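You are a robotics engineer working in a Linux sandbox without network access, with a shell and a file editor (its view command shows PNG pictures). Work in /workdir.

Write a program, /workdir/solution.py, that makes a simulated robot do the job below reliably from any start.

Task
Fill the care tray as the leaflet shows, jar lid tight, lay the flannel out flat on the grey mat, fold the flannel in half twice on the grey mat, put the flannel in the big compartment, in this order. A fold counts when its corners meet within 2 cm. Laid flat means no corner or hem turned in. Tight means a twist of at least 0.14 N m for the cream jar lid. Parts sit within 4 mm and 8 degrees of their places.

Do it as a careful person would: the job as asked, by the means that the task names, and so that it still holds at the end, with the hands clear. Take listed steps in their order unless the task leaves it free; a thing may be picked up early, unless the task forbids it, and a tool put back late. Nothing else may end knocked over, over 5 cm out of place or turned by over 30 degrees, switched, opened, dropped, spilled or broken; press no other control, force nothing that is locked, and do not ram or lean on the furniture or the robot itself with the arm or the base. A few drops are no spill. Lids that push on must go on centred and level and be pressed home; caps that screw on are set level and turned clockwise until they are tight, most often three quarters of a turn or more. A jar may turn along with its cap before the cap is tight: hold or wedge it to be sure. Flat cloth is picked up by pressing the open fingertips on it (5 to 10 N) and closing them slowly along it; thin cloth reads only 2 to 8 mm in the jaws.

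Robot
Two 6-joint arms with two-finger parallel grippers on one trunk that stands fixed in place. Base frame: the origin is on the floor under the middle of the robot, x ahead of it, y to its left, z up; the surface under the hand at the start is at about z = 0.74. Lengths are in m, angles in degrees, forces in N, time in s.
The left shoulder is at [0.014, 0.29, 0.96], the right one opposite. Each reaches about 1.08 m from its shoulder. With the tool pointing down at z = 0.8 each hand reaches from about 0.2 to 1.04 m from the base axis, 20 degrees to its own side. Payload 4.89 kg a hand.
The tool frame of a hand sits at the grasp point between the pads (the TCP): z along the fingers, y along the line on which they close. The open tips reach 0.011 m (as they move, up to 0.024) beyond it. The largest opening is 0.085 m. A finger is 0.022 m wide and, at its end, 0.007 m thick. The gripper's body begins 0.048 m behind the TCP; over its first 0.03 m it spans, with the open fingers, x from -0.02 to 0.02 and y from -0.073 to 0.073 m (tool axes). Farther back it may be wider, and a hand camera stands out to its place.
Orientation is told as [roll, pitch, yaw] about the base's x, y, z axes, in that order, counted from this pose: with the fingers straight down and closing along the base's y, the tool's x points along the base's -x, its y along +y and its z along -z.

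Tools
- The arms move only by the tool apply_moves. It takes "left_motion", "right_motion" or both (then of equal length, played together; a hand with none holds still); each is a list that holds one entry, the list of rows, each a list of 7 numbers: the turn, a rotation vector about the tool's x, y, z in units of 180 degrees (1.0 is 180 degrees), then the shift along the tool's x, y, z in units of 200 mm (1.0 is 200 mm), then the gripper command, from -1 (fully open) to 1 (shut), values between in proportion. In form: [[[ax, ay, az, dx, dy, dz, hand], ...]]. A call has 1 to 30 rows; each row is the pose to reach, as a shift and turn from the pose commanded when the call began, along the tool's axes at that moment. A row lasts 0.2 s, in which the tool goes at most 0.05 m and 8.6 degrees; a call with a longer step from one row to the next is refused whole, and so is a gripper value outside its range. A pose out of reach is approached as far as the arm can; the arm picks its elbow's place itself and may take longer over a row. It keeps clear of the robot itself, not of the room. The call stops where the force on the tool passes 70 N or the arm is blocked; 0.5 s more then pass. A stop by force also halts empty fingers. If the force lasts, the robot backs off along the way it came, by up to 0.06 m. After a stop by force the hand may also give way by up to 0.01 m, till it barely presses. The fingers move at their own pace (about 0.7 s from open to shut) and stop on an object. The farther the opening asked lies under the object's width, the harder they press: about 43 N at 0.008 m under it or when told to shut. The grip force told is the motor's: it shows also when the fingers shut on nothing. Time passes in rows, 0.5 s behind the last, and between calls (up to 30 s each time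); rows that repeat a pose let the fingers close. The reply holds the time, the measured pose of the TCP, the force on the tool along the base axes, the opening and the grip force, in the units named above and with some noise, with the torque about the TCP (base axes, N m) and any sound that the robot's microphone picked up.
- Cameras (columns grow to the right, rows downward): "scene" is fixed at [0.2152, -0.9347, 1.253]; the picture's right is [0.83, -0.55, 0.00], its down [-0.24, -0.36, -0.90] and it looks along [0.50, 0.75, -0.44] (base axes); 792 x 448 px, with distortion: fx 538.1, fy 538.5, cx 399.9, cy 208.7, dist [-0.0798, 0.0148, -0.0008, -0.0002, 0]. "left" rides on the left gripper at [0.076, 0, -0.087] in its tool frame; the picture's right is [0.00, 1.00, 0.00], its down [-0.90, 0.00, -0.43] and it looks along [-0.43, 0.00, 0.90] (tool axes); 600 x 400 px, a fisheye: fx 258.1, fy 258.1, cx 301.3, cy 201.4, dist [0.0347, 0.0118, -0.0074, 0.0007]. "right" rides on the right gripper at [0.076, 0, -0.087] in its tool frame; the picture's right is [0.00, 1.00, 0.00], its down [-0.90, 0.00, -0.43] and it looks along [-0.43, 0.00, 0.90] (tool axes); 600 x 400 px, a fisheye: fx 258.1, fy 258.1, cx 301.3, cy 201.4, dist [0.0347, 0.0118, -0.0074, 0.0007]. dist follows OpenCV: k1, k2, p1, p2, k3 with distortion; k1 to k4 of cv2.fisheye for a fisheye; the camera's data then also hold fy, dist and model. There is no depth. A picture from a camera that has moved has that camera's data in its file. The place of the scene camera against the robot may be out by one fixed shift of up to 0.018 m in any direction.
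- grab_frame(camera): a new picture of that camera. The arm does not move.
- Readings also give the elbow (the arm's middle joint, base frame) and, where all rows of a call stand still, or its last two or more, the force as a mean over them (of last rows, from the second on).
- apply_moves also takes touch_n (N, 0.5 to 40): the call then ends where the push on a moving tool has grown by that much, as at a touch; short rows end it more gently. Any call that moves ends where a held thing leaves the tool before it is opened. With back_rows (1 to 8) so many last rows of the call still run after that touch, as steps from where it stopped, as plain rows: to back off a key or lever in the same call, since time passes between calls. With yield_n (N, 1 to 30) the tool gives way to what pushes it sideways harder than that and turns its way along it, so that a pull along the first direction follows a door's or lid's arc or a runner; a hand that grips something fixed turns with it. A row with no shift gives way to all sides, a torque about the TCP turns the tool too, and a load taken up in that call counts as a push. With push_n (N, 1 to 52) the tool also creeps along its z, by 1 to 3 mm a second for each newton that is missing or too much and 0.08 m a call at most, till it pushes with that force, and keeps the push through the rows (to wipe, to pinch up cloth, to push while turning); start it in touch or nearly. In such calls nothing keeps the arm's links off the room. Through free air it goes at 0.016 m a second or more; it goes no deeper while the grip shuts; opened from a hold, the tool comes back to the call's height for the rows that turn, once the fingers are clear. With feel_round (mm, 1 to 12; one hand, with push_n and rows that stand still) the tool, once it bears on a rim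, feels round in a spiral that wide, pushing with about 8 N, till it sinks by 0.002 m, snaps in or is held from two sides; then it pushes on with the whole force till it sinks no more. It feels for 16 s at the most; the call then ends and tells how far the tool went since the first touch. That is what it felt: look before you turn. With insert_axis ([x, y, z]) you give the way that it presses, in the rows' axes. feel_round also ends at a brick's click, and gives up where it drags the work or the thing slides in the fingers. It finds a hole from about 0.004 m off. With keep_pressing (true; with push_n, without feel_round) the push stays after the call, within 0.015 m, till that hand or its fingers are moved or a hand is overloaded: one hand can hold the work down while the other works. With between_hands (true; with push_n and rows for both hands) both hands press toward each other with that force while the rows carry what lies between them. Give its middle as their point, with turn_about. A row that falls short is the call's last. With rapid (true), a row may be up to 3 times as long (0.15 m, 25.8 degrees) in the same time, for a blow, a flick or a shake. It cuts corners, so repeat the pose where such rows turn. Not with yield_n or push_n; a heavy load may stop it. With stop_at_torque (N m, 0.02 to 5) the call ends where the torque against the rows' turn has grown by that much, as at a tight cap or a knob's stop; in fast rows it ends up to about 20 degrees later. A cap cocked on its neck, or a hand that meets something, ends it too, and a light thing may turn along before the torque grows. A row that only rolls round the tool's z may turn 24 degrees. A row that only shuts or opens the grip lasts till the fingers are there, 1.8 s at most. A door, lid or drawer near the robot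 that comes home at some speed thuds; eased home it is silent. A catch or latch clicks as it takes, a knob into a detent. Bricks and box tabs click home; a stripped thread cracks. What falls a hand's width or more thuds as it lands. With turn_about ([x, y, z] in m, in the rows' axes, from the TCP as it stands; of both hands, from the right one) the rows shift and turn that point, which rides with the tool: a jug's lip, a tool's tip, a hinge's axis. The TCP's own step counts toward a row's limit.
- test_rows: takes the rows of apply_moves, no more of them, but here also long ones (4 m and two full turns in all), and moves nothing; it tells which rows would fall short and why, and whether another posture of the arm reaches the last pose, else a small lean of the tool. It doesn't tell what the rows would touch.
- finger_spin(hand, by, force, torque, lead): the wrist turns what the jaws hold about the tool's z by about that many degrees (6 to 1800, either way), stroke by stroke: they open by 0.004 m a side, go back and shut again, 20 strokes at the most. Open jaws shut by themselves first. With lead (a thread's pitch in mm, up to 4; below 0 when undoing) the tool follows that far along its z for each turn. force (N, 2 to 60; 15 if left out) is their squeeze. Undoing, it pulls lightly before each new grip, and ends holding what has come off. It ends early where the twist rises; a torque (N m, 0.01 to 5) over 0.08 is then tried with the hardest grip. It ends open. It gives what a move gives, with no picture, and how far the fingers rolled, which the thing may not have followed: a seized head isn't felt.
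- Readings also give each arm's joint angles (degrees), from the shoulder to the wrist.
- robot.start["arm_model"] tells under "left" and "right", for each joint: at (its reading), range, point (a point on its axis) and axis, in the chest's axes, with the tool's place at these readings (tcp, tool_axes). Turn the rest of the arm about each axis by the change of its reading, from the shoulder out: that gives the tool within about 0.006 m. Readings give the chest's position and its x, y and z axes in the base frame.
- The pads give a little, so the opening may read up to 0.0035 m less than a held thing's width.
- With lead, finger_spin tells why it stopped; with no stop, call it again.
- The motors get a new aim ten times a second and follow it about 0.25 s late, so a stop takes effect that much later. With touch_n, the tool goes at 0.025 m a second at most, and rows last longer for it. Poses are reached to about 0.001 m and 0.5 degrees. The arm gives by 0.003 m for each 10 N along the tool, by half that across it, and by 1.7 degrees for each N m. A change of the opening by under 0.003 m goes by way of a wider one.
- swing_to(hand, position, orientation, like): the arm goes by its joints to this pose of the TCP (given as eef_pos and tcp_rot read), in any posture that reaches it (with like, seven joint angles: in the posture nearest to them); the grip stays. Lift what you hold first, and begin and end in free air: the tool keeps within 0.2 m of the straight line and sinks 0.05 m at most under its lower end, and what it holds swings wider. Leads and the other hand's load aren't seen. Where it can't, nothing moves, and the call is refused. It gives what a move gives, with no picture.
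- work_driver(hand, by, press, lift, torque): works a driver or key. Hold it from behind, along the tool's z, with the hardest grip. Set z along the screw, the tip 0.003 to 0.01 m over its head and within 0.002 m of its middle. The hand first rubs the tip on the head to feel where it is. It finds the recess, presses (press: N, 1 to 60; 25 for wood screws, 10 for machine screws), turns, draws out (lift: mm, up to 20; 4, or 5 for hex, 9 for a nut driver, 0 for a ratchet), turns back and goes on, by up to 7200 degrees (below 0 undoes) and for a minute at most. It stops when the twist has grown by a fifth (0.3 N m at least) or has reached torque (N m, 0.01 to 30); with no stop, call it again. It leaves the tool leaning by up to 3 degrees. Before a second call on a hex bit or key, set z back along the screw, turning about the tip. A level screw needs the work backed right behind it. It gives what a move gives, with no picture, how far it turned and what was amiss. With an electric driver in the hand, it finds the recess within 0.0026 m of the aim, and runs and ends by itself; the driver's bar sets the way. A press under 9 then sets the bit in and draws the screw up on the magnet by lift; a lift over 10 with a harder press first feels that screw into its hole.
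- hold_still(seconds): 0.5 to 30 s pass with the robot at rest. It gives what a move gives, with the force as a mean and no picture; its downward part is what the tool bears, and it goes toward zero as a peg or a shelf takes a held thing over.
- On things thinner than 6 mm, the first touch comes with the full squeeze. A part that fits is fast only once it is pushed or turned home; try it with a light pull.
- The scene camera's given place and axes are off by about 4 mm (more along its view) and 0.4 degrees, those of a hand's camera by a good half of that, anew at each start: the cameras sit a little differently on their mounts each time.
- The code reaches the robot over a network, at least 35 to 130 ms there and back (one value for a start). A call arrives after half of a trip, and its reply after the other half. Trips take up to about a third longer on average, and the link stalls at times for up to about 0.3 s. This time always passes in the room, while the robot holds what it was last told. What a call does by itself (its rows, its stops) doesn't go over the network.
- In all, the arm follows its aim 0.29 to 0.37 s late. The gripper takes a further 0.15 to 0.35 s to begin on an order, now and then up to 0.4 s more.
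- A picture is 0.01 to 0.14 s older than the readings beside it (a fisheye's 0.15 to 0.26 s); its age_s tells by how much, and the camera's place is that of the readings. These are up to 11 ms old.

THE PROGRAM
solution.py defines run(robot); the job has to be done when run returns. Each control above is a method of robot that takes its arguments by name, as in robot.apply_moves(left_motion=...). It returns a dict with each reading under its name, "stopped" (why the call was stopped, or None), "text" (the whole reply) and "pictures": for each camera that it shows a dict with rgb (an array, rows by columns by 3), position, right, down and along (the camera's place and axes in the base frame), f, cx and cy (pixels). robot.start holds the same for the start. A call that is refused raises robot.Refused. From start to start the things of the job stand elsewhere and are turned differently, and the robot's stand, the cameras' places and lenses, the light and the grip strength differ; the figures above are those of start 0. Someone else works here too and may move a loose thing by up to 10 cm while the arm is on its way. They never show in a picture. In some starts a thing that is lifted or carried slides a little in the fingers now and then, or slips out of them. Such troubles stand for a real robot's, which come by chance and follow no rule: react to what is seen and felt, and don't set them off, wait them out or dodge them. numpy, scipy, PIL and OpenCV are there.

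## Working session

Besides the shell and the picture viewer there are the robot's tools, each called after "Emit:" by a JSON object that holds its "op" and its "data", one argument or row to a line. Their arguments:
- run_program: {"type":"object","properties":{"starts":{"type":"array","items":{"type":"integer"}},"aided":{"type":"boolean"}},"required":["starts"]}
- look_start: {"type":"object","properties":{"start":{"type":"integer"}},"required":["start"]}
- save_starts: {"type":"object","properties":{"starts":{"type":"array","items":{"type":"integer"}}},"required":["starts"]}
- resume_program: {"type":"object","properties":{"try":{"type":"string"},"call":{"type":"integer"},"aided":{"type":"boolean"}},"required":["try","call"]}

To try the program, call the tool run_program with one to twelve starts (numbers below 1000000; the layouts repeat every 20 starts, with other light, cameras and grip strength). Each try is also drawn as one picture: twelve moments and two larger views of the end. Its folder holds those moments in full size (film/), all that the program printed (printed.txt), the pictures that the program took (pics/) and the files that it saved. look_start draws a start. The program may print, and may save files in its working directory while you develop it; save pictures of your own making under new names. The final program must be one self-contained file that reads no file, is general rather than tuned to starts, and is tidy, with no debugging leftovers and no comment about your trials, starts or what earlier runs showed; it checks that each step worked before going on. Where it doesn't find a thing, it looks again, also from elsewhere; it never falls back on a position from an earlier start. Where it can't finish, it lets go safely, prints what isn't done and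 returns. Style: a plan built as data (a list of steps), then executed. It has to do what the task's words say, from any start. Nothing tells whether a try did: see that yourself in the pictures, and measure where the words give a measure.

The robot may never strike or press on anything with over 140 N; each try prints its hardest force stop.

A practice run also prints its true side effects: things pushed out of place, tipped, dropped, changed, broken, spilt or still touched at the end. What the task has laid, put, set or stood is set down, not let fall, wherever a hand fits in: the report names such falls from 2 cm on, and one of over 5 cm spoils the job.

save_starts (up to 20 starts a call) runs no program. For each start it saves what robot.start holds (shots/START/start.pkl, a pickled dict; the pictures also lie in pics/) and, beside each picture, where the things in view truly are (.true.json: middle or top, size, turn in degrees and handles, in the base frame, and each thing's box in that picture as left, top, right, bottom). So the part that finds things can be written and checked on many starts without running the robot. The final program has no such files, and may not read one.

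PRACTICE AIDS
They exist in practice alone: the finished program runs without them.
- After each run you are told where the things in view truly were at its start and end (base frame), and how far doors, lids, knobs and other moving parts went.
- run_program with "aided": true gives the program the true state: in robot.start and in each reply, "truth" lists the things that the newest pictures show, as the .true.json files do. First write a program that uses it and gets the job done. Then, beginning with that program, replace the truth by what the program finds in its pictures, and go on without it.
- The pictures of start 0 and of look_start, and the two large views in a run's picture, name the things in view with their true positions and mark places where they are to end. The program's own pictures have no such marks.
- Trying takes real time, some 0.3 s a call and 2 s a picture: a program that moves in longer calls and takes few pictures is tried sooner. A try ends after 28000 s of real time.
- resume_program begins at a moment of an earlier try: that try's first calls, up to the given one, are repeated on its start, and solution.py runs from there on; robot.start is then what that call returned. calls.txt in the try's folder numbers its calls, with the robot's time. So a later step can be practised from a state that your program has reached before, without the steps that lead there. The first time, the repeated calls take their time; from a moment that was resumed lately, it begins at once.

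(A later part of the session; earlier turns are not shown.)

```bash
cd /workdir && cat src/e_cloth.py
```

```text
# ---------------------------------------------------------------- seeing the flannel

CLOTH = 0.26

Tip = namedtuple("Tip", "xy angle inward rough")


class Cloth:
    """The flannel's silhouette: its points, its outline and the tips that stick out of it."""

    def __init__(self, chart, contour):
        self.chart = chart
        self.mask = cv2.drawContours(np.zeros(chart.seen.shape, np.uint8), [contour], 0, 1, -1)
        self.points = chart.xy[self.mask > 0]
        self.outline = chart.place(contour)
        self.middle = self.points.mean(0)
        self.share = len(self.points) * chart.cell ** 2 / CLOTH ** 2
        rim = cv2.dilate(self.mask, np.ones((7, 7))) > 0
        self.whole = chart.seen[rim].all() and not (rim[[0, -1]].any() or rim[:, [0, -1]].any())
        self.tips = self.find_tips(contour[:, 0])

    def find_tips(self, contour):
        cell = self.chart.cell
        radius = round(0.024 / cell)
        disc = cv2.circle(np.zeros((2 * radius + 1,) * 2, np.float32), (radius, radius), radius, 1, -1)
        filled = cv2.filter2D(self.mask.astype(np.float32), -1, disc / disc.sum(), borderType=cv2.BORDER_CONSTANT)
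        angles = 360 * filled[contour[:, 1], contour[:, 0]] - 12
        light = cv2.GaussianBlur(np.log(self.chart.rgb[..., :2].sum(-1) + 10), (0, 0), 0.002 / cell)
        slope = np.hypot(*np.gradient(light, cell))
        inner = cv2.erode(self.mask, np.ones((round(0.011 / cell),) * 2)) > 0
        tips = []
        for k in np.argsort(angles):
            xy = self.outline[k]
            if angles[k] > 145:
                break
            if (angles[k] > angles[np.linalg.norm(self.outline - xy, axis=1) < 0.018].min()
                    or any(np.linalg.norm(xy - tip.xy) < 0.02 for tip in tips)):
                continue
            near = np.linalg.norm(self.chart.xy - xy, axis=-1) < 0.04
            rough = np.percentile(slope[near & inner], 90) if (near & inner).any() else 50.0
            tips.append(Tip(xy, angles[k], unit(self.chart.xy[near & (self.mask > 0)].mean(0) - xy), rough))
        return tips

    def sides(self, yaw):
        """In axes turned by yaw, the offsets of the near, right, far and left side, each without its ends."""
        local = (self.outline - self.middle) @ yawed(yaw)[:2, :2]
        central = np.abs(local) < 0.8 * np.percentile(np.abs(local), 85, axis=0)
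        return [local[central[:, 1 - axis] & (sign * local[:, axis] > 0), axis] for sign in (-1, 1) for axis in (0, 1)]

    def box(self, forward):
        """The rectangle along the straight sides: its pose, with x nearest to forward, and its size."""
        yaw = min(forward + np.arange(-45, 45, 0.25), key=lambda yaw: np.mean(
            np.concatenate([np.abs(side - np.median(side)) for side in self.sides(yaw)])))
        low, high = np.reshape([np.median(side) for side in self.sides(yaw)], (2, 2))
        return Pose(at(self.middle + yawed(yaw)[:2, :2] @ (low + high) / 2, MAT_TOP), yawed(yaw)), high - low

    def edge_at(self, xy, inward):
        """Where the silhouette begins on the line through xy that runs inward."""
        offsets = self.points - xy
        on_line = np.abs(offsets @ across(inward)) < 0.005
        return xy + inward * (offsets[on_line] @ inward).min() if on_line.any() else xy

    def corners(self, forward):
        """The outermost points toward near right, near left, far left and far right."""
        return np.array([self.outline[(self.outline @ heading(forward + turn)).argmax()]
                         for turn in (-135, 135, 45, -45)])

    def flaws(self, forward):
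        """The corners, and the way from each to where its two hems would meet if they ran on straight."""
        box, size = self.box(forward)
        local = (self.outline - box.xy) @ box.R[:2, :2] / (size / 2)

        def hem(axis, sign, end):
            """The offset of a hem at one of its ends, going by its two halves."""
            halves = [np.median(local[(sign * local[:, axis] > 0) & between(half * local[:, 1 - axis], 0, 0.75), axis])
                      for half in (end, -end)]
            return halves[0] + 0.8 * (halves[0] - halves[1])

        meets = [(hem(0, x, y), hem(1, y, x), 0) for x, y in ((-1, -1), (-1, 1), (1, 1), (1, -1))]
        corners = self.corners(box.yaw)
        return corners, box.carry(meets * np.r_[size / 2, 0])[:, :2] - corners


def spot_cloth(views, middle, reach, z=MAT_TOP + 0.003):
    chart = Chart(views, middle - reach, middle + reach, z, 0.001 if reach < 0.35 else 0.002)
    _, red, blue = shades(cv2.GaussianBlur(chart.rgb, (0, 0), 1.0))
    yellow = (blue < -0.47) & (red > -0.12) & (red < 0.32) & chart.seen
    yellow = cv2.morphologyEx(yellow.astype(np.uint8), cv2.MORPH_OPEN, np.ones((4, 4)))
    contours, _ = cv2.findContours(yellow, cv2.RETR_EXTERNAL, cv2.CHAIN_APPROX_NONE)
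    largest = max(contours, key=cv2.contourArea, default=None)
    if largest is None or cv2.contourArea(largest) * chart.cell ** 2 < 0.1 * CLOTH ** 2:
        return None
    return Cloth(chart, largest)


def hand_for(job, xy):
    return "right" if xy[1] < job.mat.p[1] - 0.15 else "left"


def see_cloth(job, middle, height=0.36):
    """Looks at the flannel, from the side on which it lies, until all of it is in the picture."""
    elsewhere = [job.mat.xy + offset for offset in ((0, 0.25), (0, 0), (-0.2, 0.15), (-0.15, -0.1), (0, -0.35))]
    views = []
    for _ in range(8):
        hand = hand_for(job, middle)
        job.park(*(other for other in HANDS if other != hand))
        views.append(job.look(hand, middle, height))
        cloth = spot_cloth(views, middle, 0.3)
        if cloth is not None and cloth.whole and np.linalg.norm(cloth.middle - middle) < 0.07:
            job.cloth = cloth
            return cloth
        if cloth is not None:
            middle, height = cloth.middle, min(max(height, 0.36) + 0.04 * (not cloth.whole), 0.44)
        elif elsewhere:
            middle, height = elsewhere.pop(0), 0.42
    raise Trouble("the flannel is not to be seen")


# ---------------------------------------------------------------- holding the flannel

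P = dict(rounds=25, bare=0.003, drag=0.01, ltilt=18, stilt=20, aoff=0.0, share=1.0, tol=0.007, until=1e9, iron=6)


@dataclass
class Nip:
    """Where and how a hand pinches the cloth."""
    xy: np.ndarray                      # midway between the open fingertips
    closing: np.ndarray                 # the line on which they close
    opening: float
    sweep: float = 0.0                  # at 0.5 the hand moves so that the finger on the closing side stays put
    tipping: tuple = (0.0, 0.0)         # toward where and by how many degrees the gripper leans
    yaw: float = 0.0                    # of the two yaws that suit, the hand takes the one nearer to this
    slide: float = 0.0                  # it lands upright so far out on the side it leans to, and slides the top layer in

    @property
    def axes(self):
        yaw = self.yaw + wrap(bearing(self.closing) - 90 - self.yaw, 180)
        return leant(self.tipping) @ yawed(yaw) @ DOWN


def leant(toward):
    """The turn that leans an upright thing toward a plane vector, by as many degrees as that is long."""
    return turned(np.radians(at(across(toward), 0)))


def fingertips_at(arms, hand, place, axes):
    """The tool pose that has the shut fingertips at that place."""
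    axes = arms.leaning(hand, Pose(place - TIP * axes[:, 2], axes)).R
    return Pose(place - TIP * axes[:, 2], axes)


def holding_cloth(job, hand):
    return job.arms.opening[hand] == SHUT and job.arms.width(hand) > 0.0007


def press_through(job, track, push):
    """Plays rows with the fingertips pressed down, and goes on where cloth that shifts in the jaws stops the call."""
    while all(track.values()):
        stop = job.arms.play(track, push_n=push)["stopped"]
        if not stop or "left the tool" not in stop:
            return
        track = {hand: rows[int(stop.split()[3]):] for hand, rows in track.items()}


def nip_pose(job, hand, nip, height, slid=0.0, tipped=0.0):
    """The tool pose for a nip, that high over the ground and so far on with its slide and its lean."""
    xy = nip.xy + (1 - slid) * nip.slide * unit(nip.tipping)
    axes = leant((tipped - 1) * bool(nip.slide) * np.array(nip.tipping)) @ nip.axes
    return fingertips_at(job.arms, hand, at(xy, ground(job, nip.xy) + 0.011 * abs(nip.axes[2, 0]) + height), axes)


def touch_down(job, nips, hover=0.1):
    job.arms.move(**{hand: [nip.opening, nip_pose(job, hand, nip, hover)] for hand, nip in nips.items()})
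    for step, height in ((0.03, min(hover, 0.017)), (0.005, 0.003)):
        job.arms.move(step, **{hand: [nip_pose(job, hand, nip, height)] for hand, nip in nips.items()})


def pinch(job, nips, until=SHUT, hover=0.1):
    """Presses the fingertips on the cloth and shuts them; tells whether every hand has caught it."""
    touch_down(job, nips, hover)
    stages = [(0, 0)] * 3
    if any(nip.slide for nip in nips.values()):
        stages += [(k / 4, 0) for k in (0, 1, 2, 3, 4, 4)] + [(1, k / 3) for k in (1, 2, 3, 3, 3)]
    count = int((min(nip.opening for nip in nips.values()) - until) / 0.0033) + 1
    track = {}
    for hand, nip in nips.items():
        poses = [nip_pose(job, hand, nip, 0.003, *stage) for stage in stages]
        track[hand] = [(pose, nip.opening) for pose in poses]
        track[hand] += [(poses[-1].shifted(at(nip.closing, 0) * nip.sweep * (nip.opening - opening)), opening)
                        for opening in [*np.linspace(nip.opening, until, count), until]]
    press_through(job, track, 8)
    return all(holding_cloth(job, hand) for hand in nips)


def lift_off(job, hands):
    """Draws the hands back along their fingers and sets them upright."""
    arms = job.arms
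    paths = {}
    for hand in hands:
        back = arms.pose(hand).nudged((0, 0, -0.025, 0, 0, 0))
        paths[hand] = [back, arms.leaning(hand, upright(back.xy, max(back.p[2], 0.88), back.yaw))]
    arms.move(0.03, **paths)


def let_go(job, hands, onward=np.zeros(2)):
    """Opens the fingers, strokes on along the cloth and lifts the hands."""
    arms = job.arms
    arms.move(0.01, **{hand: [0.03, arms.pose(hand).shifted(at(onward, 0))] for hand in hands})
    lift_off(job, hands)


def unpinch(job, nips, leftward):
    """Undoes swept pinches along a hem with the fingertips pressed on the cloth, which draws the pleats out again."""
    shares = np.r_[0, 0, 0, np.linspace(0, 1, 10), 1]
    press_through(job, {hand: [(job.arms.pose(hand).shifted(0.8 * opening * SIDE[hand] * at(leftward, 0)), opening)
                               for opening in shares * (nip.opening + 0.008)] for hand, nip in nips.items()}, 7)
    lift_off(job, nips)


def iron(job, strokes):
    """Smooths corners, given for each hand as place and way: one fingertip stays put while the other strokes outward."""
    nips = {hand: Nip(xy - 0.054 * way, way, 0.008, yaw=-30 * SIDE[hand]) for hand, (xy, way) in strokes.items()}
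    touch_down(job, nips)
    openings = np.r_[0.008, 0.008, 0.008, np.linspace(0.008, 0.072, 17), 0.072]
    press_through(job, {hand: [(job.arms.pose(hand).shifted(at(nip.closing * (opening - nip.opening) / 2,
                                                               tip_length(opening) - tip_length(nip.opening))), opening)
                               for opening in openings] for hand, nip in nips.items()}, P["iron"])
    lift_off(job, nips)


class Line:
    """Both hands holding the flannel, moved together as the two ends of a line."""

    def __init__(self, job, nips):
        self.job, self.arms, self.nips = job, job.arms, nips
        left, right = (nips[hand].xy + nips[hand].sweep * nips[hand].opening * nips[hand].closing for hand in HANDS)
        self.middle, self.span = (left + right) / 2, np.linalg.norm(left - right)
        self.turn = wrap(bearing(left - right) - 90)
        for hand in HANDS:
            nips[hand].yaw = self.turn - SIDE[hand] * 50

    def at(self, middle, height, turn=0.0, tipping=(0.0, 0.0), slack=0.0):
        """The hands' poses with the fingertips that high over the mat."""
        return {hand: fingertips_at(self.arms, hand,
                                    at(middle + SIDE[hand] * (self.span - slack) / 2 * heading(turn + 90), MAT_TOP + height),
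                                    leant(tipping) @ yawed(turn - self.turn) @ self.nips[hand].axes) for hand in HANDS}

    def move(self, step, *stations):
        self.arms.move(step, **{hand: [station[hand] for station in stations] for hand in HANDS})
        if not all(holding_cloth(self.job, hand) for hand in HANDS):
            raise Trouble("the flannel slipped out of the fingers")

    def pull_taut(self, middle, height, turn):
        for _ in range(2):
            apart = self.at(middle, height, turn, slack=max(-0.11, self.span - 1.42 * CLOTH))
            track = self.arms.track({hand: [apart[hand]] for hand in HANDS}, 0.002)
            taut = self.arms.play({hand: rows[:30] for hand, rows in track.items()}, touch_n=2.5)["stopped"]
            self.span = np.linalg.norm(np.subtract(*(self.arms.pose(hand).carry((0, 0, TIP)) for hand in HANDS)))
            if taut:
                break


def draw_out(job, hand):
    """Draws the flannel that hangs from one hand out over the mat, so that it lies as a kite."""
    arms = job.arms
    middle = job.mat.xy + (-0.06, 0.06 - 0.02 * SIDE[hand])

    def over_mat(y, z):
        return arms.leaning(hand, upright(middle + (0, SIDE[hand] * y), z, -90 * SIDE[hand]))

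    now = arms.pose(hand)
    clear = 1.1 if job.room_beside_tray(now.xy) < 0.05 else 0.98
    arms.go(hand, arms.leaning(hand, upright(now.xy, max(now.p[2], clear), now.yaw)), over_mat(-0.15, 1.15))
    arms.go(hand, over_mat(-0.15, 1.11), over_mat(0.12, 0.80), over_mat(0.17, MAT_TOP + TIP + 0.007), step=0.03)
    let_go(job, [hand])


def put_cloth_down(job):
    """After a mishap: lays down whatever still hangs from a hand, and takes the hands away."""
    arms = job.arms
    for attempt in range(5):
        holder = next((hand for hand in HANDS if holding_cloth(job, hand) and arms.pose(hand).p[2] > 0.81), None)
        others = [hand for hand in HANDS if hand != holder]
        try:
            arms.move(**{hand: [max(arms.opening[hand], 0.03)] for hand in others})
            if attempt:
                away = unit(arms.pose("left").xy - arms.pose("right").xy)
                arms.move(0.02, **{hand: [arms.pose(hand).shifted(at(0.03 * SIDE[hand] * away, 0.03))] for hand in HANDS})
            job.park(*others)
            return holder and draw_out(job, holder)
        except Blocked as blocked:
            log("BLOCKED AGAIN", blocked)
    raise Trouble("the hands cannot get clear")


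# ---------------------------------------------------------------- laying the flannel flat

def drag_out(job, tip):
    """Hangs the flannel from one tip and draws it out."""
    hand = hand_for(job, tip.xy)
    job.park(*(other for other in HANDS if other != hand))
    if not pinch(job, {hand: Nip(tip.xy + 0.016 * tip.inward, across(tip.inward), 0.034)}):
        raise Trouble("the flannel was not caught")
    draw_out(job, hand)


def spread(job, cloth, tips, neat, turn=0.0):
    """Lifts the flannel by two tips, pulls it taut between them and draws it out over the mat.

    A neat spread takes a clean hem just inside its corners, lays it down the way it lay and smooths the pleats out.
    Gives the two places at which it let go.
    """
    left, right = sorted(tips, key=lambda tip: -tip.xy[1])
    along = unit(left.xy - right.xy)
    inward = across(along) * np.sign(across(along) @ (cloth.middle - left.xy))
    nips = {}
    for hand, tip in zip(HANDS, (left, right)):
        sideways = -SIDE[hand] * along
        side_hem = cloth.edge_at(tip.xy + 0.02 * sideways + 0.013 * inward, sideways)
        hem = cloth.edge_at(side_hem + 0.024 * sideways, inward)
        nips[hand] = Nip(hem + 0.013 * inward, sideways, 0.032, 0.5) if neat else Nip(tip.xy + 0.016 * tip.inward, inward, 0.034)
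    line = Line(job, nips)
    if not pinch(job, nips):
        raise Trouble("the flannel was not caught")
    way = heading(turn + (180 if neat and inward[0] > 0 else 0))
    lane = job.mat.xy + ((-0.04, 0.04) if turn else (0, 0.005) if neat else (0, 0.05))
    start, end = (lane - 0.23 * way, lane + 0.1 * way) if way[0] > 0 else (lane - 0.16 * way, lane + 0.135 * way)
    high = 0.288 if neat else 0.358
    line.span -= 0.008
    line.move(0.04, *(line.at(line.middle + share ** 1.5 * (start - line.middle), 0.035 + share * (high - 0.035),
                              line.turn + share ** 2 * (turn - line.turn)) for share in np.linspace(0, 1, 5)))
    line.pull_taut(start, high, turn)
    line.span -= 0.006
    line.move(0.03, line.at(start + 0.01 * way, high - 0.03, turn), line.at(end - 0.05 * way, 0.03, turn), line.at(end, 0.004, turn))
    log("SPREAD", neat, way[0], line.span, turn)
    places = [job.arms.pose(hand).xy for hand in HANDS]
    if neat:
        unpinch(job, nips, heading(turn + 90))
    else:
        let_go(job, HANDS)
    return places


def within_grasp(job, hand, xy):
    """Whether a hand gets down there, clear of the tray and of the leaflet behind the mat."""
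    return (job.room_beside_tray(xy) > 0.035 and xy[0] < job.mat.p[0] + MAT_SIZE[0] / 2 + 0.005
            and np.linalg.norm(xy - job.arms.shoulder[hand][:2]) < 0.97)


def best_pair(job, cloth, shunned, held):
    """The two tips that are most likely the ends of one hem, and how far they are from looking so."""
    best = (np.inf, None)
    for a in cloth.tips:
        for b in cloth.tips:
            length = np.linalg.norm(a.xy - b.xy)
            along = unit(a.xy - b.xy)
            if not (0.78 * CLOTH < length < 1.25 * CLOTH and along[1] > 0.6
                    and within_grasp(job, "left", a.xy) and within_grasp(job, "right", b.xy)):
                continue
            side = (cloth.points - a.xy) @ across(along)
            beyond = min((side > 0.005).mean(), (side < -0.005).mean())
            cost = abs(length - CLOTH) / 0.02 + beyond / 0.04 + max(0, abs(along[0]) - 0.5)
            cost += sum(max(0, abs(tip.angle - 90) - 8) / 25 + min(tip.rough, 30) / 25 + 2 * shunned(tip) for tip in (a, b))
            cost += 3 * (bool(held) and np.linalg.norm(np.subtract(held, (a.xy, b.xy)), axis=1).max() < 0.065)
            if cost < best[0]:
                best = (cost, (a, b))
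    return best


def best_tip(job, cloth, shunned):
    """The sharpest tip within grasp; where there is none, a spot on the flannel that is clear of the tray's walls."""
    tips = [tip for tip in cloth.tips if within_grasp(job, hand_for(job, tip.xy), tip.xy)]
    if tips:
        return min(tips, key=lambda tip: tip.angle + 40 * shunned(tip) + 40 * (tip.xy[1] > job.mat.p[1] + 0.15))
    depth = cv2.distanceTransform(cloth.mask, cv2.DIST_L2, 3)[cloth.mask > 0] * cloth.chart.cell
    local = job.tray.inverse().carry(np.c_[cloth.points, np.zeros(len(depth))])[:, :2] - COMPARTMENT[:2]
    room = np.maximum(job.room_beside_tray(cloth.points), (COMPARTMENT_SIZE / 2 - np.abs(local)).min(1))
    return Tip(cloth.points[np.minimum(depth, room - 0.015).argmax()] - 0.016 * heading(0), 180, heading(0), 0)


def spread_out(job, cloth):
    """Whether the whole square shows, all of it on the mat."""
    box, size = cloth.box(job.mat.yaw)
    corners = job.mat.inverse().carry(np.c_[cloth.corners(box.yaw), np.zeros(4)])[:, :2]
    return cloth.share > 0.98 and size.min() > CLOTH - 0.006 and (np.abs(corners) < MAT_SIZE / 2 - 0.003).all()


def smooth_corners(job, cloth, tolerance):
    """Irons puckered corners as long as that helps; tells whether the flannel then lies flat."""
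    before = np.inf
    for _ in range(4):
        corners, flaws = cloth.flaws(job.mat.yaw)
        outward = np.array([unit(corner - cloth.middle) for corner in corners])
        flaws -= outward * np.minimum((flaws * outward).sum(1, keepdims=True), 0)
        sizes = np.linalg.norm(flaws, axis=1)
        log("flat?", cloth.share, cloth.box(job.mat.yaw)[1], sizes)
        if sizes.max() < tolerance and cloth.share > P["share"]:
            return True
        if sizes.max() > 0.025 or sizes.sum() > before - 0.002:
            break
        before = sizes.sum()
        worst = {"left": max((1, 2), key=sizes.item), "right": max((0, 3), key=sizes.item)}
        strokes = {hand: (corners[k] - 0.007 * outward[k], unit(flaws[k] + 0.004 * outward[k]))
                   for hand, k in worst.items() if sizes[k] >= min(0.005, sizes.max())}
        show(job, cloth, "iron" + ",".join("%d" % (1e3 * size) for size in sizes),
             [Tip(xy + reach * way, 0, 0, 0) for xy, way in strokes.values() for reach in (-0.054, 0.012)])
        job.park(*(hand for hand in HANDS if hand not in strokes))
        iron(job, strokes)
        cloth = see_cloth(job, cloth.middle)
    return False


def lay_flat(job):
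    """Works the flannel out, round by round, until the whole square lies smooth on the mat."""
    middle = job.mat.xy + (0, 0.26) if job.cloth is None else job.cloth.middle
    missed, held, stalls = [], [], 0

    def shunned(tip):
        return sum(np.linalg.norm(tip.xy - xy) < 0.015 for xy in missed)

    for attempt in range(P["rounds"]):
        if job.arms.readings["clock"] > P["until"]:
            break
        cloth = see_cloth(job, middle)
        tips = []
        try:
            if spread_out(job, cloth) and smooth_corners(job, cloth, P["tol"] + 0.0005 * max(attempt - 6, 0)):
                return show(job, job.cloth, "FLAT")
            cloth = job.cloth
            cost, tips = best_pair(job, cloth, shunned, held)
            if cost > 9 or cloth.share < 0.3:
                tips = [best_tip(job, cloth, shunned)]
            show(job, cloth, "%.1f" % cost, tips)
            stalls = stalls + 1 if 0.8 < cloth.share < 1.0 else 0
            if len(tips) == 1:
                held = drag_out(job, *tips)
            else:
                square = all(abs(tip.angle - 90) < 20 for tip in tips)
                held = spread(job, cloth, tips, cloth.share > (0.55 if square else 0.8), -60 * (stalls % 4 == 3))
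            missed = []
        except Trouble as trouble:
            log("MISSED", trouble)
            STORY.append("x" + str(trouble)[-12:])
            missed += [tip.xy for tip in tips]
            put_cloth_down(job)
        middle = job.mat.xy - (0.03, -0.03)
    raise Trouble("the flannel does not lie flat")


# ---------------------------------------------------------------- folding the flannel

SPINE = 20                  # the bearing at which the first fold is laid: both arms can work on it there


def hang_in_half(job, nips, turn, way, end, end_height):
    """Lifts the cloth by two nips, so that it hangs in half, and lays it down so; the leading half ends underneath."""
    line = Line(job, nips)
    if not pinch(job, nips):
        raise Trouble("the flannel was not caught")
    high, start = CLOTH / 2 + 0.017, end - 0.18 * way
    line.move(0.02, *(line.at(line.middle + share * (start - line.middle), high, line.turn + share * (turn - line.turn))
                      for share in np.linspace(0, 1, 8)))
    log("HANG", job.arms.width("left"), job.arms.width("right"))
    line.move(0.015, line.at(start + 0.015 * way, high - 0.037, turn), line.at(end - 0.04 * way, 0.027, turn, 20 * way),
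              line.at(end, end_height, turn, 20 * way))
    let_go(job, HANDS, 0.015 * way)
    return see_cloth(job, end - 0.06 * way, 0.28)


def fold_once(job):
    """Folds the square by the middles of its side hems, with the lower half a little longer so that it can be caught."""
    cloth = see_cloth(job, job.cloth.middle, 0.33)
    box, _ = cloth.box(job.mat.yaw)
    forward, left = box.R[:2, 0], box.R[:2, 1]
    near_right, near_left, far_left, far_right = cloth.corners(box.yaw)
    nips = {}
    for hand, far, near in (("left", far_left, near_left), ("right", far_right, near_right)):
        inward = -SIDE[hand] * left
        nips[hand] = Nip(cloth.edge_at((far + near - P["bare"] * forward) / 2, inward) + 0.014 * inward, forward, 0.034)
    way = heading(SPINE - 90)
    cloth = hang_in_half(job, nips, SPINE - 90, way, job.mat.xy + (-0.01, 0) + 0.055 * way, 0.007)
    show(job, cloth, "fold1")
    _, size = cloth.box(SPINE)
    if np.abs(size - (CLOTH, CLOTH / 2)).max() > 0.02:
        raise Trouble("the first fold is not neat")


def fold_again(job):
    """Folds the strip by its middle; at its open side the left hand slides the upper layer back to catch the lower one too."""
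    cloth = job.cloth
    box, _ = cloth.box(SPINE)
    along, left = box.R[:2, 0], box.R[:2, 1]
    middle = box.xy + P["aoff"] * along
    nips = {"left": Nip(cloth.edge_at(middle, -left) - (0.002 + P["drag"]) * left, along, 0.034, tipping=P["ltilt"] * left, slide=P["drag"]),
            "right": Nip(cloth.edge_at(middle, left) + 0.012 * left, along, 0.034, tipping=-15 * left)}
    cloth = hang_in_half(job, nips, box.yaw, -along, job.mat.xy - 0.07 * along, 0.014)
    show(job, cloth, "fold2")
    _, size = cloth.box(SPINE)
    if np.abs(size - CLOTH / 2).max() > 0.015:
        raise Trouble("the second fold is not neat")


def pinch_layers(job, hand, edge, inward, yaw):
    """Gathers all layers at an edge: the first nip bares the lowest layer, and the second takes it along."""
    def nip(outer, inner, tilt):
        return {hand: Nip(edge + inward * (outer + inner) / 2, inward, inner - outer, 0.5, -tilt * inward, yaw)}

    pinch(job, nip(-0.004, 0.033, 0), until=0.017)
    job.arms.go(hand, job.arms.pose(hand).shifted(0.008 * UP))
    if not pinch(job, nip(0.007, 0.035, 1.5), hover=0.01):
        raise Trouble("the folded flannel was not caught")


def stow(job):
    """Carries the folded flannel by its spine and draws it over the tray's wall into the big compartment."""
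    arms, cloth = job.arms, job.cloth
    job.park("left")
    find_tray_again(job)
    box, _ = cloth.box(SPINE)
    inward = box.R[:2, 0]
    pinch_layers(job, "right", cloth.edge_at(box.xy, inward), inward, SPINE - 90)
    yaw = wrap(job.tray.yaw, 90)
    way, middle = heading(yaw - 90), job.tray.carry(COMPARTMENT)[:2]
    wall, rim = middle - way * TRAY_SIZE[0] / 2, job.tray.p[2] + RIM

    def past_wall(distance, height, lean=0):
        return fingertips_at(arms, "right", at(wall + distance * way, rim + height), leant(lean * way) @ yawed(yaw) @ DOWN)

    here = arms.pose("right")
    arms.go("right", upright(here.xy + 0.02 * inward, 0.84, here.yaw), upright(here.xy + 0.05 * inward, 0.91, here.yaw),
            past_wall(-0.05, 0.11), step=0.025)
    arms.go("right", past_wall(-0.04, 0.085), past_wall(0.0, 0.085), past_wall(0.04, 0.073, P["stilt"] / 2), past_wall(0.072, 0.042, P["stilt"]),
            past_wall(0.11, 0.01, P["stilt"]), past_wall(0.144, COMPARTMENT_FLOOR - RIM + 0.011, P["stilt"]), step=0.012)
    if not holding_cloth(job, "right"):
        raise Trouble("the flannel slipped out of the fingers")
    let_go(job, ["right"])
    cloth = see_cloth(job, middle, 0.28)
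    show(job, cloth, "stowed")
```

```bash
cd /workdir && cat src/d_tray.py
```

```text
# ---------------------------------------------------------------- the tray and its parts

INSERT_TOP, POCKET_FLOOR, RIM, COMPARTMENT_FLOOR = 0.029, 0.020, 0.032, 0.006
INSERT, INSERT_SIZE = np.array([0.0, 0.092, 0.0]), np.array([0.18, 0.138])
COMPARTMENT, COMPARTMENT_SIZE = np.array([0.0, -0.072, 0.0]), np.array([0.18, 0.18])
PLAY = 0.003                # by so much a pocket is wider than its part
LEAFLET_REACH = 0.24        # so far to the right of the mat's middle the leaflet behind it may show
BENCH_WIDTH = 0.655         # from the middle of the mat to the board of other work on the right


def between(values, low, high):
    return (values > low) & (values < high)


def black(light, red, blue):
    return (between(red, -0.08, 0.1) & between(blue, -0.17, 0.03)) * np.interp(light, (0.65, 0.8, 1.3, 1.6), (1, 0.7, 0.6, 0))


def brown(light, red, blue):
    return between(blue, -0.7, -0.03) * np.interp(red, (0.04, 0.1, 0.22, 0.32), (0, 0.5, 0.6, 1))


def ochre(light, red, blue):
    return (blue < -0.47) & between(red, -0.12, 0.29) & (light > 0.7)


def beech(light, red, blue):
    return between(blue, -0.48, -0.23) & between(red, -0.04, 0.27) & (light > 1.05)


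def white(light, red, blue):
    return (between(red, -0.1, 0.09) & between(blue, -0.35, 0.04)) * np.interp(light, (1.1, 1.5), (0, 1))


def azure(light, red, blue):
    return (blue > 0.05) & (red < -0.13)


@dataclass(frozen=True)
class Part:
    """A thing for the tray. Its pose is that of the middle of its underside."""
    name: str
    size: tuple
    band: tuple             # from what height to what height it shows that size
    height: float
    symmetry: int           # the turn after which it looks the same; 0 if it is round
    colour: object
    pocket: tuple           # in the tray's frame
    grip_height: float      # where the fingertips go

    def outline(self, z, grown=0.0, centre=(0.0, 0.0)):
        if not self.symmetry:
            return circle(centre, (self.size[0] + grown) / 2, z)
        return rectangle(np.array(centre), np.add(self.size, grown), z, 0.003, 0.004)

    def distance(self, pose, xy):
        """How far places are from its footprint."""
        local = (xy - pose.xy) @ yawed(pose.yaw)[:2, :2]
        if not self.symmetry:
            return np.linalg.norm(local, axis=-1) - self.size[0] / 2
        return np.linalg.norm(np.maximum(np.abs(local) - np.array(self.size) / 2, 0), axis=-1)


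BLACK_TIN = Part("black polish tin", (0.054, 0.054), (0.014, 0.0225), 0.023, 0, black, (-0.0561, 0.0598), 0.012)
BROWN_TIN = Part("brown polish tin", (0.054, 0.054), (0.014, 0.0225), 0.023, 0, brown, (0.0561, 0.0598), 0.012)
SUEDE = Part("suede block", (0.021, 0.05), (0.001, 0.0255), 0.026, 180, ochre, (0.0, 0.0598), 0.012)
BRUSH = Part("horsehair brush", (0.1, 0.034), (0.018, 0.03), 0.032, 180, beech, (-0.0299, 0.1298), 0.014)
JAR = Part("shoe cream jar", (0.044, 0.044), (0.006, 0.034), 0.044, 90, white, (0.0591, 0.1282), 0.015)
LID = Part("cream jar lid", (0.041, 0.041), (0.0, 0.0135), 0.014, 0, azure, JAR.pocket, 0.003)
PARTS = (BLACK_TIN, BROWN_TIN, SUEDE, BRUSH, JAR, LID)
LID_BITE = 0.010            # so far the tight lid reaches down over the neck


def pockets(parts):
    return joined(*(part.outline(INSERT_TOP, PLAY, part.pocket) for part in parts))


def tray_edges(job):
    """The edges of the tray that are darker on their inner side, or would be if it were inside out."""
    border = rectangle(INSERT[:2], INSERT_SIZE, INSERT_TOP + 0.001, 0.008)
    empty = [part for part in PARTS if part is not LID and part not in job.seated]
    return joined(Outline(border.points, -border.normals), *([pockets(empty)] if empty else []))


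def spot_tray(job, views):
    chart = Chart(views, job.mat.xy + (-0.5, -BENCH_WIDTH), job.mat.xy + (0.5, 0.2), TABLE + RIM, 0.004)
    light, red, blue = shades(chart.rgb)
    beige = between(red, -0.06, 0.14) & between(blue, -0.36, -0.12) & (light > 0.9)
    wood = between(red, 0.1, 0.5) & (light < 1.15)
    insert, compartment = (*INSERT[:2], *INSERT_SIZE / 2), (*COMPARTMENT[:2], *COMPARTMENT_SIZE / 2)
    layers = [(beige, [(*compartment, -1.0), (*insert, 1.0)]),
              (wood, [(*insert, -1.0), (*compartment, 1.0)]),
              (-1.0 * is_table(chart.rgb), [(0, 0, *TRAY_SIZE / 2, 1.0)])]
    _, _, yaw = best_match(chart, layers, range(0, 360, 12))
    score, xy, yaw = best_match(chart, layers, np.arange(yaw - 10, yaw + 11, 2))
    return Pose(at(xy, TABLE), yawed(yaw)) if score > 0.8 else None


def tray_overlap(job, tray):
    """How far the tray reaches over the right edge of the mat."""
    corners = tray.carry([(x * TRAY_SIZE[0] / 2, y * TRAY_SIZE[1] / 2, 0) for x in (-1, 1) for y in (-1, 1)])
    return corners[:, 1].max() - (job.mat.p[1] - MAT_SIZE[1] / 2)


def fit_tray(job, views, pose, spans, calibrate=False):
    pose = Pose(at(pose.xy, np.interp(tray_overlap(job, pose), (0, 0.1), (TABLE, MAT_TOP))), pose.R)
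    return fit_outline(views, pose, tray_edges(job), brighter_outside, (0.01, 0.01, 0, 0, 0, 0.05), spans, calibrate)


def survey(job, attempt=0):
    """Pictures of the right side of the bench; further attempts look from other sides."""
    job.park("left")
    yaw, shift = ((0, 0.0), (60, 0.06), (-60, -0.06))[attempt % 3]
    offsets = np.array([(-0.06, -0.2), (-0.22, -0.42), (-0.02, -0.45), (0.17, -0.4)]) + (0, shift)
    job.survey = [job.look("right", job.mat.xy + offset, 0.4, yaw) for offset in offsets]
    return job.survey


def find_tray(job):
    """Finds the tray with the right camera; the first time also that camera's error on its mount."""
    calibrate = job.tray is None
    for attempt in range(3):
        rough = spot_tray(job, survey(job, attempt))
        if rough is None:
            continue
        middle = rough.carry(INSERT)[:2]
        looks = ((0.0, 0.3, -80), (0.05, 0.21, 0), (0.05, 0.21, 80)) if calibrate else ((0.0, 0.24, 0),)
        views = [job.look("right", middle - back * heading(yaw), height, yaw) for back, height, yaw in looks]
        fit = fit_tray(job, views, rough, (0.012, 0.006, 0.003, 0.002), calibrate)
        log('TRAY', fit.pose.p, fit.pose.yaw, fit.support, fit.mount_error)
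        if fit.support > 0.55:
            job.tray = fit.pose
            if calibrate:
                job.mount_error["right"] = fit.mount_error
            return
    raise Trouble("the care tray is not to be seen")


def find_tray_again(job):
    """Looks at the tray where it last was, and over the whole bench if it is not there."""
    view = job.look("right", job.tray.carry(INSERT / 2)[:2], 0.3)
    rough = spot_tray(job, [view])
    fit = rough and fit_tray(job, [view], rough, (0.012, 0.006, 0.003, 0.002))
    log('AGAIN', *([fit.pose.p, fit.pose.yaw, fit.support] if fit else []))
    if fit and fit.support > 0.55:
        job.tray = fit.pose
    else:
        find_tray(job)


def follow_tray(job, view):
    """Brings the tray's pose up to date from a close view."""
    fit = fit_tray(job, [view], job.tray, (0.003, 0.002))
    change = job.tray.inverse() @ fit.pose
    log('FOLLOW', change.carry(INSERT) - INSERT, change.yaw, fit.support)
    if fit.support < 0.45:
        raise Trouble("the care tray is no longer where it was")
    if np.linalg.norm(change.carry(INSERT) - INSERT) > 0.0015 or abs(change.yaw) > 1:
        job.tray = fit.pose


def seat_of(job, part):
    """The pose that a part has in its pocket."""
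    return job.tray @ Pose(at(part.pocket, POCKET_FLOOR), np.eye(3))


def ground(job, xy):
    """The height of whatever a part at this place stands on."""
    for part in job.seated:
        if part.distance(seat_of(job, part), xy) < 0:
            return job.tray.p[2] + POCKET_FLOOR + part.height
    if job.room_beside_tray(xy) == 0:
        on_insert = job.tray.inverse().carry(at(xy, 0))[1] > 0.02
        return job.tray.p[2] + ((INSERT_TOP + POCKET_FLOOR) / 2 if on_insert else COMPARTMENT_FLOOR)
    return MAT_TOP if (np.abs(xy - job.mat.xy) < MAT_SIZE / 2).all() else TABLE


# ---------------------------------------------------------------- finding the parts

def spot_part(job, part, views, low, high, z, in_tray):
    """The best match of a part's colour and shape in a region, over all views that show it: score and pose."""
    charts = [Chart([view], low, high, z + part.band[1], 0.002) for view in views]
    chart = Chart(views, low, high, z + part.band[1], 0.002)
    colour = np.max([part.colour(*shades(each.rgb)) * each.seen * 1.0 for each in charts], 0)
    table = np.max([is_table(each.rgb) * each.seen * 1.0 for each in charts], 0)
    for other in job.seated if part is not LID else ():
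        colour[other.distance(seat_of(job, other), chart.xy) < 0.008] = 0
    if not in_tray:
        colour[job.room_beside_tray(chart.xy) == 0] = 0
    colour[(chart.xy[..., 0] > job.mat.p[0] + MAT_SIZE[0] / 2) & (chart.xy[..., 1] > job.mat.p[1] - LEAFLET_REACH)] = 0
    a, b = np.array(part.size) / 2
    ring, gap, body = ((0, 0, a + more, b + more) for more in (0.02, 0.008, 0.0))
    layers = [(colour, [(*ring, -0.6), (*gap, 0.0), (*body, 1.0)]),
              (0.4 * table, [(*ring, 1.0), (*gap, 0.0), (*body, -1.5)])]
    score, xy, yaw = best_match(chart, layers, range(0, part.symmetry or 1, 6), not part.symmetry)
    return score, Pose(at(xy, ground(job, xy)), yawed(yaw))


def silhouette(part, pose, view):
    """The part's outline as a camera sees it: its top, but its foot where a side faces the camera."""
    top = part.outline(part.band[1])
    facing = ((pose.inverse().carry(view.camera.p) - top.points) * top.normals).sum(1) > 0
    return Outline(top.points - np.outer(facing, UP) * np.ptp(part.band), top.normals)


def fit_part(part, view, pose, slack, spans):
    for span in spans:
        fit = fit_outline([view], pose, silhouette(part, pose, view), leaves_background, slack, [span])
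        pose = fit.pose
    return fit


def spot_on_bench(job, part, views, in_tray=False):
    return spot_part(job, part, views, job.mat.xy + (-0.48, -BENCH_WIDTH), job.mat.xy + (0.5, 0.15), TABLE, in_tray)


def note_places(job):
    """Notes where the newest survey shows the parts that are still to be put in."""
    for part in PARTS:
        score, pose = spot_on_bench(job, part, job.survey)
        job.places[part] = pose if score > 0.8 and part not in job.seated else None


def search(job, part):
    """Looks over the bench, from more and more sides, until the part shows."""
    views = []
    for attempt in range(3):
        views += survey(job, attempt)
        note_places(job)
        for in_tray in (False, True)[:attempt + 1]:
            score, pose = spot_on_bench(job, part, views, in_tray)
            log('SEARCH', part.name, attempt, in_tray, score, pose.p)
            if score > (0.6 if attempt else 0.8):
                return pose
    raise Trouble(f"the {part.name} is not to be seen")


# ---------------------------------------------------------------- moving the parts

HOVER = 0.04                # from the fingertips to the top of a part while it is looked at
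SPARE = 0.014               # by so much the jaws are wider than a part on the way down


def tip_length(opening):
    return TIP - 0.056 + np.sqrt(0.057 ** 2 - (opening / 2 - 0.006) ** 2)


def jaw_width(part, pose, tool):
    """The part's width along the line on which the fingers close."""
    return part.size[int(abs(pose.R[:, 1] @ tool.R[:, 1]) > 0.7)]


def clearance(job, part, tool, width):
    """How much room the fingers have beside the tray and the other parts."""
    fingers = tool.carry([(x, side * (width + SPARE) / 2 + side * y, 0.015)
                          for x in (-0.011, 0, 0.011) for y in (0.0, 0.01) for side in (-1, 1)])[:, :2]
    others = {**job.places, **{other: seat_of(job, other) for other in job.seated}}
    gaps = [other.distance(pose, fingers).min() for other, pose in others.items()
            if pose is not None and other is not part and (other, part) != (JAR, LID)]
    if job.room_beside_tray(tool.xy) > 0:
        gaps += [job.room_beside_tray(fingers).min(), fingers[:, 1].min() - job.mat.p[1] + BENCH_WIDTH + 0.005]
    return min(gaps + [0.02])


def rate(job, part, pose, tool, yaw):
    """The lower, the better a tool pose suits for holding the part there."""
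    if not job.arms.reaches("right", tool.shifted(0.09 * UP)) or abs(tool.yaw) > 135:
        return np.inf
    room = clearance(job, part, tool, jaw_width(part, pose, tool))
    return angle_between(tool.R, upright(tool.xy, 0, tool.yaw).R) / 8 + abs(tool.yaw - yaw) / 90 - room / 0.004 + 10 * (room < 0.002)


def choose_grip(job, part, pose, yaw):
    """The tool pose for taking a part: clear of its neighbours, and pitched only as far as the reach asks for."""
    turns = range(0, 360, 15 if not part.symmetry else 180 if max(part.size) > OPEN else 90)
    grips = []
    for turn in turns:
        for pitch in np.radians(np.arange(-36, 37, 3)):
            axes = yawed(turn + (pose.yaw if part.symmetry else 0)) @ turned((0, pitch, 0)) @ DOWN
            tips = pose.p + UP * (part.grip_height + 0.008 * abs(np.sin(pitch)))
            grips.append(Pose(tips - tip_length(jaw_width(part, pose, Pose(tips, axes))) * axes[:, 2], axes))
    grip = min(grips, key=lambda tool: rate(job, part, pose, tool, yaw))
    if rate(job, part, pose, grip, yaw) == np.inf:
        raise Trouble(f"the {part.name} is out of reach")
    return grip


def travel(job, goal, z, *more, step=0.045):
    """Takes the right hand to a pose by way of a level path at least that high."""
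    arms = job.arms
    now = arms.pose("right")
    z = max(z, min(now.p[2], goal.p[2]))
    over = [arms.leaning("right", Pose(at(pose.xy, max(z, pose.p[2])), pose.R)) for pose in (now, goal)]
    arms.go("right", *over, goal, *more, step=step)


def sight(job, part):
    """Hovers over the part until it shows where it was thought to be; gives its pose and the grip for it."""
    arms = job.arms
    pose = job.places.get(part)
    for _ in range(6):
        pose = pose or search(job, part)
        grip = choose_grip(job, part, pose, arms.pose("right").yaw / 2)
        travel(job, grip.shifted(UP * (part.height - part.grip_height + HOVER)), 0.86, OPEN)
        view = job.view("right")
        by_tray = job.room_beside_tray(pose.xy) < 0.01
        score, rough = spot_part(job, part, [view], pose.xy - 0.13, pose.xy + 0.13, pose.p[2], by_tray)
        fit = fit_part(part, view, rough, (0.01, 0.01, 0, 0, 0, 0.2 * bool(part.symmetry)), (0.006, 0.003, 0.002))
        log('SIGHT', part.name, score, fit.support, fit.pose.p, fit.pose.yaw, err(job, part, fit.pose))
        if score < 0.45 or fit.support < 0.3:
            pose = None
            continue
        moved, pose = np.linalg.norm(fit.pose.p - pose.p), fit.pose
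        job.places[part] = pose
        if moved < 0.012:
            return pose, choose_grip(job, part, pose, grip.yaw)
    raise Trouble(f"the {part.name} does not show clearly")


def check_hold(job, part, held):
    width = jaw_width(part, held, Pose(np.zeros(3), np.eye(3)))
    if abs(job.arms.width("right") - width + 0.0015) > 0.0035:
        raise Trouble(f"the {part.name} is not in the fingers")


def take(job, part, pose, grip):
    """Picks the part up; gives its pose in the tool's frame."""
    arms = job.arms
    above = grip.shifted(UP * (part.height - part.grip_height + 0.012))
    arms.go("right", jaw_width(part, pose, grip) + SPARE, above, above, step=0.02)
    if arms.feel("right", grip, touch_n=6) and arms.pose("right").p[2] > grip.p[2] + 0.004:
        raise Trouble(f"the fingers met something on their way down to the {part.name}")
    arms.go("right", SHUT)
    held = Pose((arms.pose("right").inverse() @ pose).p * (1, 0, 1), grip.R.T @ pose.R)
    check_hold(job, part, held)
    return held


def choose_release(job, part, held, seat):
    """The tool pose that brings the held part to its seat, in the best of the turns that look the same."""
    tools = [seat @ Pose(np.zeros(3), yawed(turn)) @ held.inverse() for turn in range(0, 360, part.symmetry or 15)]
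    yaw = job.arms.pose("right").yaw
    return min(tools, key=lambda tool: rate(job, part, tool @ held, tool, yaw))


def shows_in_hand(job, part, held, view):
    """Whether the part's colour shows where it should be between the fingers."""
    points = (job.arms.pose("right") @ held).carry(part.outline(part.height, -0.012).points)
    share = np.mean(part.colour(*shades(view.sample(view.project(points)[None]))) > 0)
    log('HELD', part.name, share, err(job, part, job.arms.pose("right") @ held))
    return share > 0.6


def carry_over(job, part, held, height):
    """Brings the held part over its pocket; gives the tool pose that has it that high above the pocket's floor."""
    tallest = max([job.tray.p[2] + POCKET_FLOOR + other.height for other in job.seated] + [TABLE + JAR.height])
    seat = seat_of(job, part).shifted(height * UP)
    hover = choose_release(job, part, held, seat).shifted(UP * max(0.016, tallest + 0.008 - seat.p[2]))
    travel(job, hover, hover.p[2] + 0.004, step=0.03)
    check_hold(job, part, held)
    view = job.view("right")
    if not shows_in_hand(job, part, held, view) and part is LID:
        raise Trouble(f"the {part.name} has slid in the fingers")
    follow_tray(job, view)
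    return choose_release(job, part, held, seat_of(job, part).shifted(height * UP))


def release(job):
    arms = job.arms
    arms.go("right", min(arms.width("right") + 0.009, OPEN))
    arms.go("right", arms.pose("right").shifted(0.035 * UP), step=0.015)


def put_in(job, part, held):
    """Lowers the held part into its pocket, feeling for it if it lands on the rim."""
    arms = job.arms
    seated = carry_over(job, part, held, 0.0)
    arms.settle("right", seated.shifted(UP * (INSERT_TOP - POCKET_FLOOR + 0.005)))
    check_hold(job, part, held)
    arms.feel("right", seated.shifted(-0.002 * UP), step=0.002, touch_n=4)
    check_hold(job, part, held)
    log('PUT', part.name, arms.pose("right").p[2] - seated.p[2])
    if arms.pose("right").p[2] > seated.p[2] + 0.005:
        down = -arms.pose("right").R[2]
        arms.play({"right": [(arms.pose("right"), SHUT)] * 3}, push_n=8, feel_round=5, insert_axis=[*map(float, down)])
    release(job)


def feel_top(job, part, height):
    """By how much whatever is in the part's pocket stands higher than that, as the fingertips feel it."""
    arms, seat = job.arms, seat_of(job, part)
    yaw = arms.pose("right").yaw
    yaw += wrap(seat.yaw - yaw, 90) * bool(part.symmetry)
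    opening = jaw_width(part, seat, upright(seat.xy, 0, yaw)) - 0.014
    axes = arms.leaning("right", upright(seat.xy, seat.p[2] + height + 0.06, yaw)).R
    lowest = 0.011 * abs(axes[2, 0]) + opening / 2 * abs(axes[2, 1])
    touch = Pose(seat.p + UP * (height + lowest) - tip_length(opening) * axes[:, 2], axes)
    travel(job, touch.shifted(0.022 * UP), 0, opening, touch.shifted(0.012 * UP), step=0.02)
    touched = arms.feel("right", touch.shifted(-0.005 * UP), step=0.0015, touch_n=3)
    excess = arms.pose("right").p[2] - touch.p[2] if touched else -np.inf
    arms.go("right", touch.shifted(0.035 * UP), step=0.015)
    log('TOP', part.name, excess, err(job, part, seat))
    return excess


def set_aside(job, part):
    """After a mishap: sets the part down where it came from if it is still held, and lifts the hand."""
    arms = job.arms
    now, source = arms.pose("right"), job.places.get(part)
    job.places[part] = None
    if arms.opening["right"] == SHUT and source is not None and np.linalg.norm(now.xy - source.xy) > 0.03:
        if arms.width("right") > 0.01:
            above = Pose(at(source.xy, min(now.p[2], source.p[2] + 0.055)), now.R)
            travel(job, arms.leaning("right", above), now.p[2])
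            arms.feel("right", arms.pose("right").shifted(-0.06 * UP), touch_n=4)
        job.places[part] = Pose(at(arms.pose("right").xy, ground(job, arms.pose("right").xy)), source.R)
    release(job)
    find_tray_again(job)


def seat_part(job, part):
    """Puts a part in its pocket, and feels that it has gone down to the floor."""
    for _ in range(8):
        try:
            pose, grip = sight(job, part)
            if np.linalg.norm(pose.xy - seat_of(job, part).xy) > 0.004 or feel_top(job, part, part.height) > 0.0025:
                put_in(job, part, take(job, part, pose, grip))
            job.places[part] = seat_of(job, part)
            if -0.004 < feel_top(job, part, part.height) <= 0.0025:
                job.places[part] = None
                job.seated.append(part)
                return
        except Trouble as trouble:
            log('TROUBLE', trouble)
            set_aside(job, part)
    raise Trouble(f"the {part.name} does not sit in its pocket")


def spin_lid(job, degrees, **options):
    reply = job.arms.call("finger_spin", hand="right", by=degrees, force=20, lead=2.5 * np.sign(degrees), **options)
    job.arms.opening["right"] = min(job.arms.width("right"), OPEN)
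    return reply["stopped"]


def put_on_lid(job):
    """Sets the lid on the neck and screws it on; tells whether it came to a stop."""
    arms = job.arms
    held = take(job, LID, *sight(job, LID))
    on_neck = carry_over(job, LID, held, JAR.height - 0.004)
    arms.settle("right", on_neck.shifted(0.009 * UP))
    check_hold(job, LID, held)
    if not arms.feel("right", on_neck.shifted(-0.008 * UP), step=0.0015, touch_n=3):
        raise Trouble("the lid did not meet the jar")
    check_hold(job, LID, held)
    log('LID', arms.pose("right").p[2] - on_neck.p[2])
    level = upright(seat_of(job, LID).xy, (on_neck @ held).p[2] + LID.grip_height + tip_length(LID.size[0]), on_neck.yaw)
    arms.go("right", LID.size[0] + 0.01, arms.leaning("right", level), step=0.005)
    for _ in range(3):
        stop = spin_lid(job, 720, torque=0.22)
        if stop:
            return "torque" in stop
    return False


def screw_lid(job):
    """Screws the lid tight; one that stops before it is down is undone and set on anew."""
    arms = job.arms
    for _ in range(8):
        try:
            stopped = put_on_lid(job)
            grip = arms.pose("right")
            release(job)
            find_tray_again(job)
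            excess = feel_top(job, LID, JAR.height + LID.height - LID_BITE)
            if stopped and abs(excess) <= 0.0025:
                job.seated.append(LID)
                return
            if excess > -0.004:
                travel(job, grip.shifted(0.03 * UP), 0, LID.size[0] + SPARE, grip, step=0.01)
                spin_lid(job, -720)
                arms.go("right", SHUT, arms.pose("right").shifted(0.02 * UP), step=0.005)
            raise Trouble("the lid did not go on")
        except Trouble as trouble:
            log('TROUBLE', trouble)
            set_aside(job, LID)
    raise Trouble("the jar's lid is not tight")


# ---------------------------------------------------------------- sliding the tray

def slide_tray(job, goal):
    """Slides the tray to a place by the wall of the big compartment that faces most along the way."""
    arms, tray = job.arms, job.tray
    way = at(goal - tray.xy, 0)
    half = TRAY_SIZE / 2 - 0.003
    walls = [((0.0, -half[1], 0.0), 0), ((half[0], -0.01, 0.0), 90), ((-half[0], -0.01, 0.0), 90)]
    place, turn = max(walls, key=lambda wall: abs(heading(tray.yaw + wall[1] + 90) @ unit(way[:2])) + wall[0][0] * tray.R[1, 0])
    grip = upright(tray.carry(place), tray.p[2] + RIM - 0.016 + TIP, wrap(tray.yaw + turn, 180))
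    grip = arms.leaning("right", grip)
    job.park("left")
    travel(job, grip.shifted(0.028 * UP), 0.87, 0.026)
    if not arms.feel("right", grip, touch_n=6):
        arms.go("right", SHUT)
        if arms.width("right") > 0.002:
            arms.go("right", grip.shifted(way), step=0.008)
    arms.go("right", 0.02)
    arms.go("right", arms.pose("right").shifted(0.05 * UP), step=0.015)
    job.tray = tray.shifted(at(arms.pose("right").xy - grip.xy, 0))
    find_tray_again(job)


def clear_mat(job):
    """Slides the tray off the mat, if it stands on it."""
    for _ in range(3):
        if tray_overlap(job, job.tray) < 0.005:
            return
        slide_tray(job, job.tray.xy - (0, tray_overlap(job, job.tray) + 0.015))
    raise Trouble("the care tray still stands on the grey mat")
```

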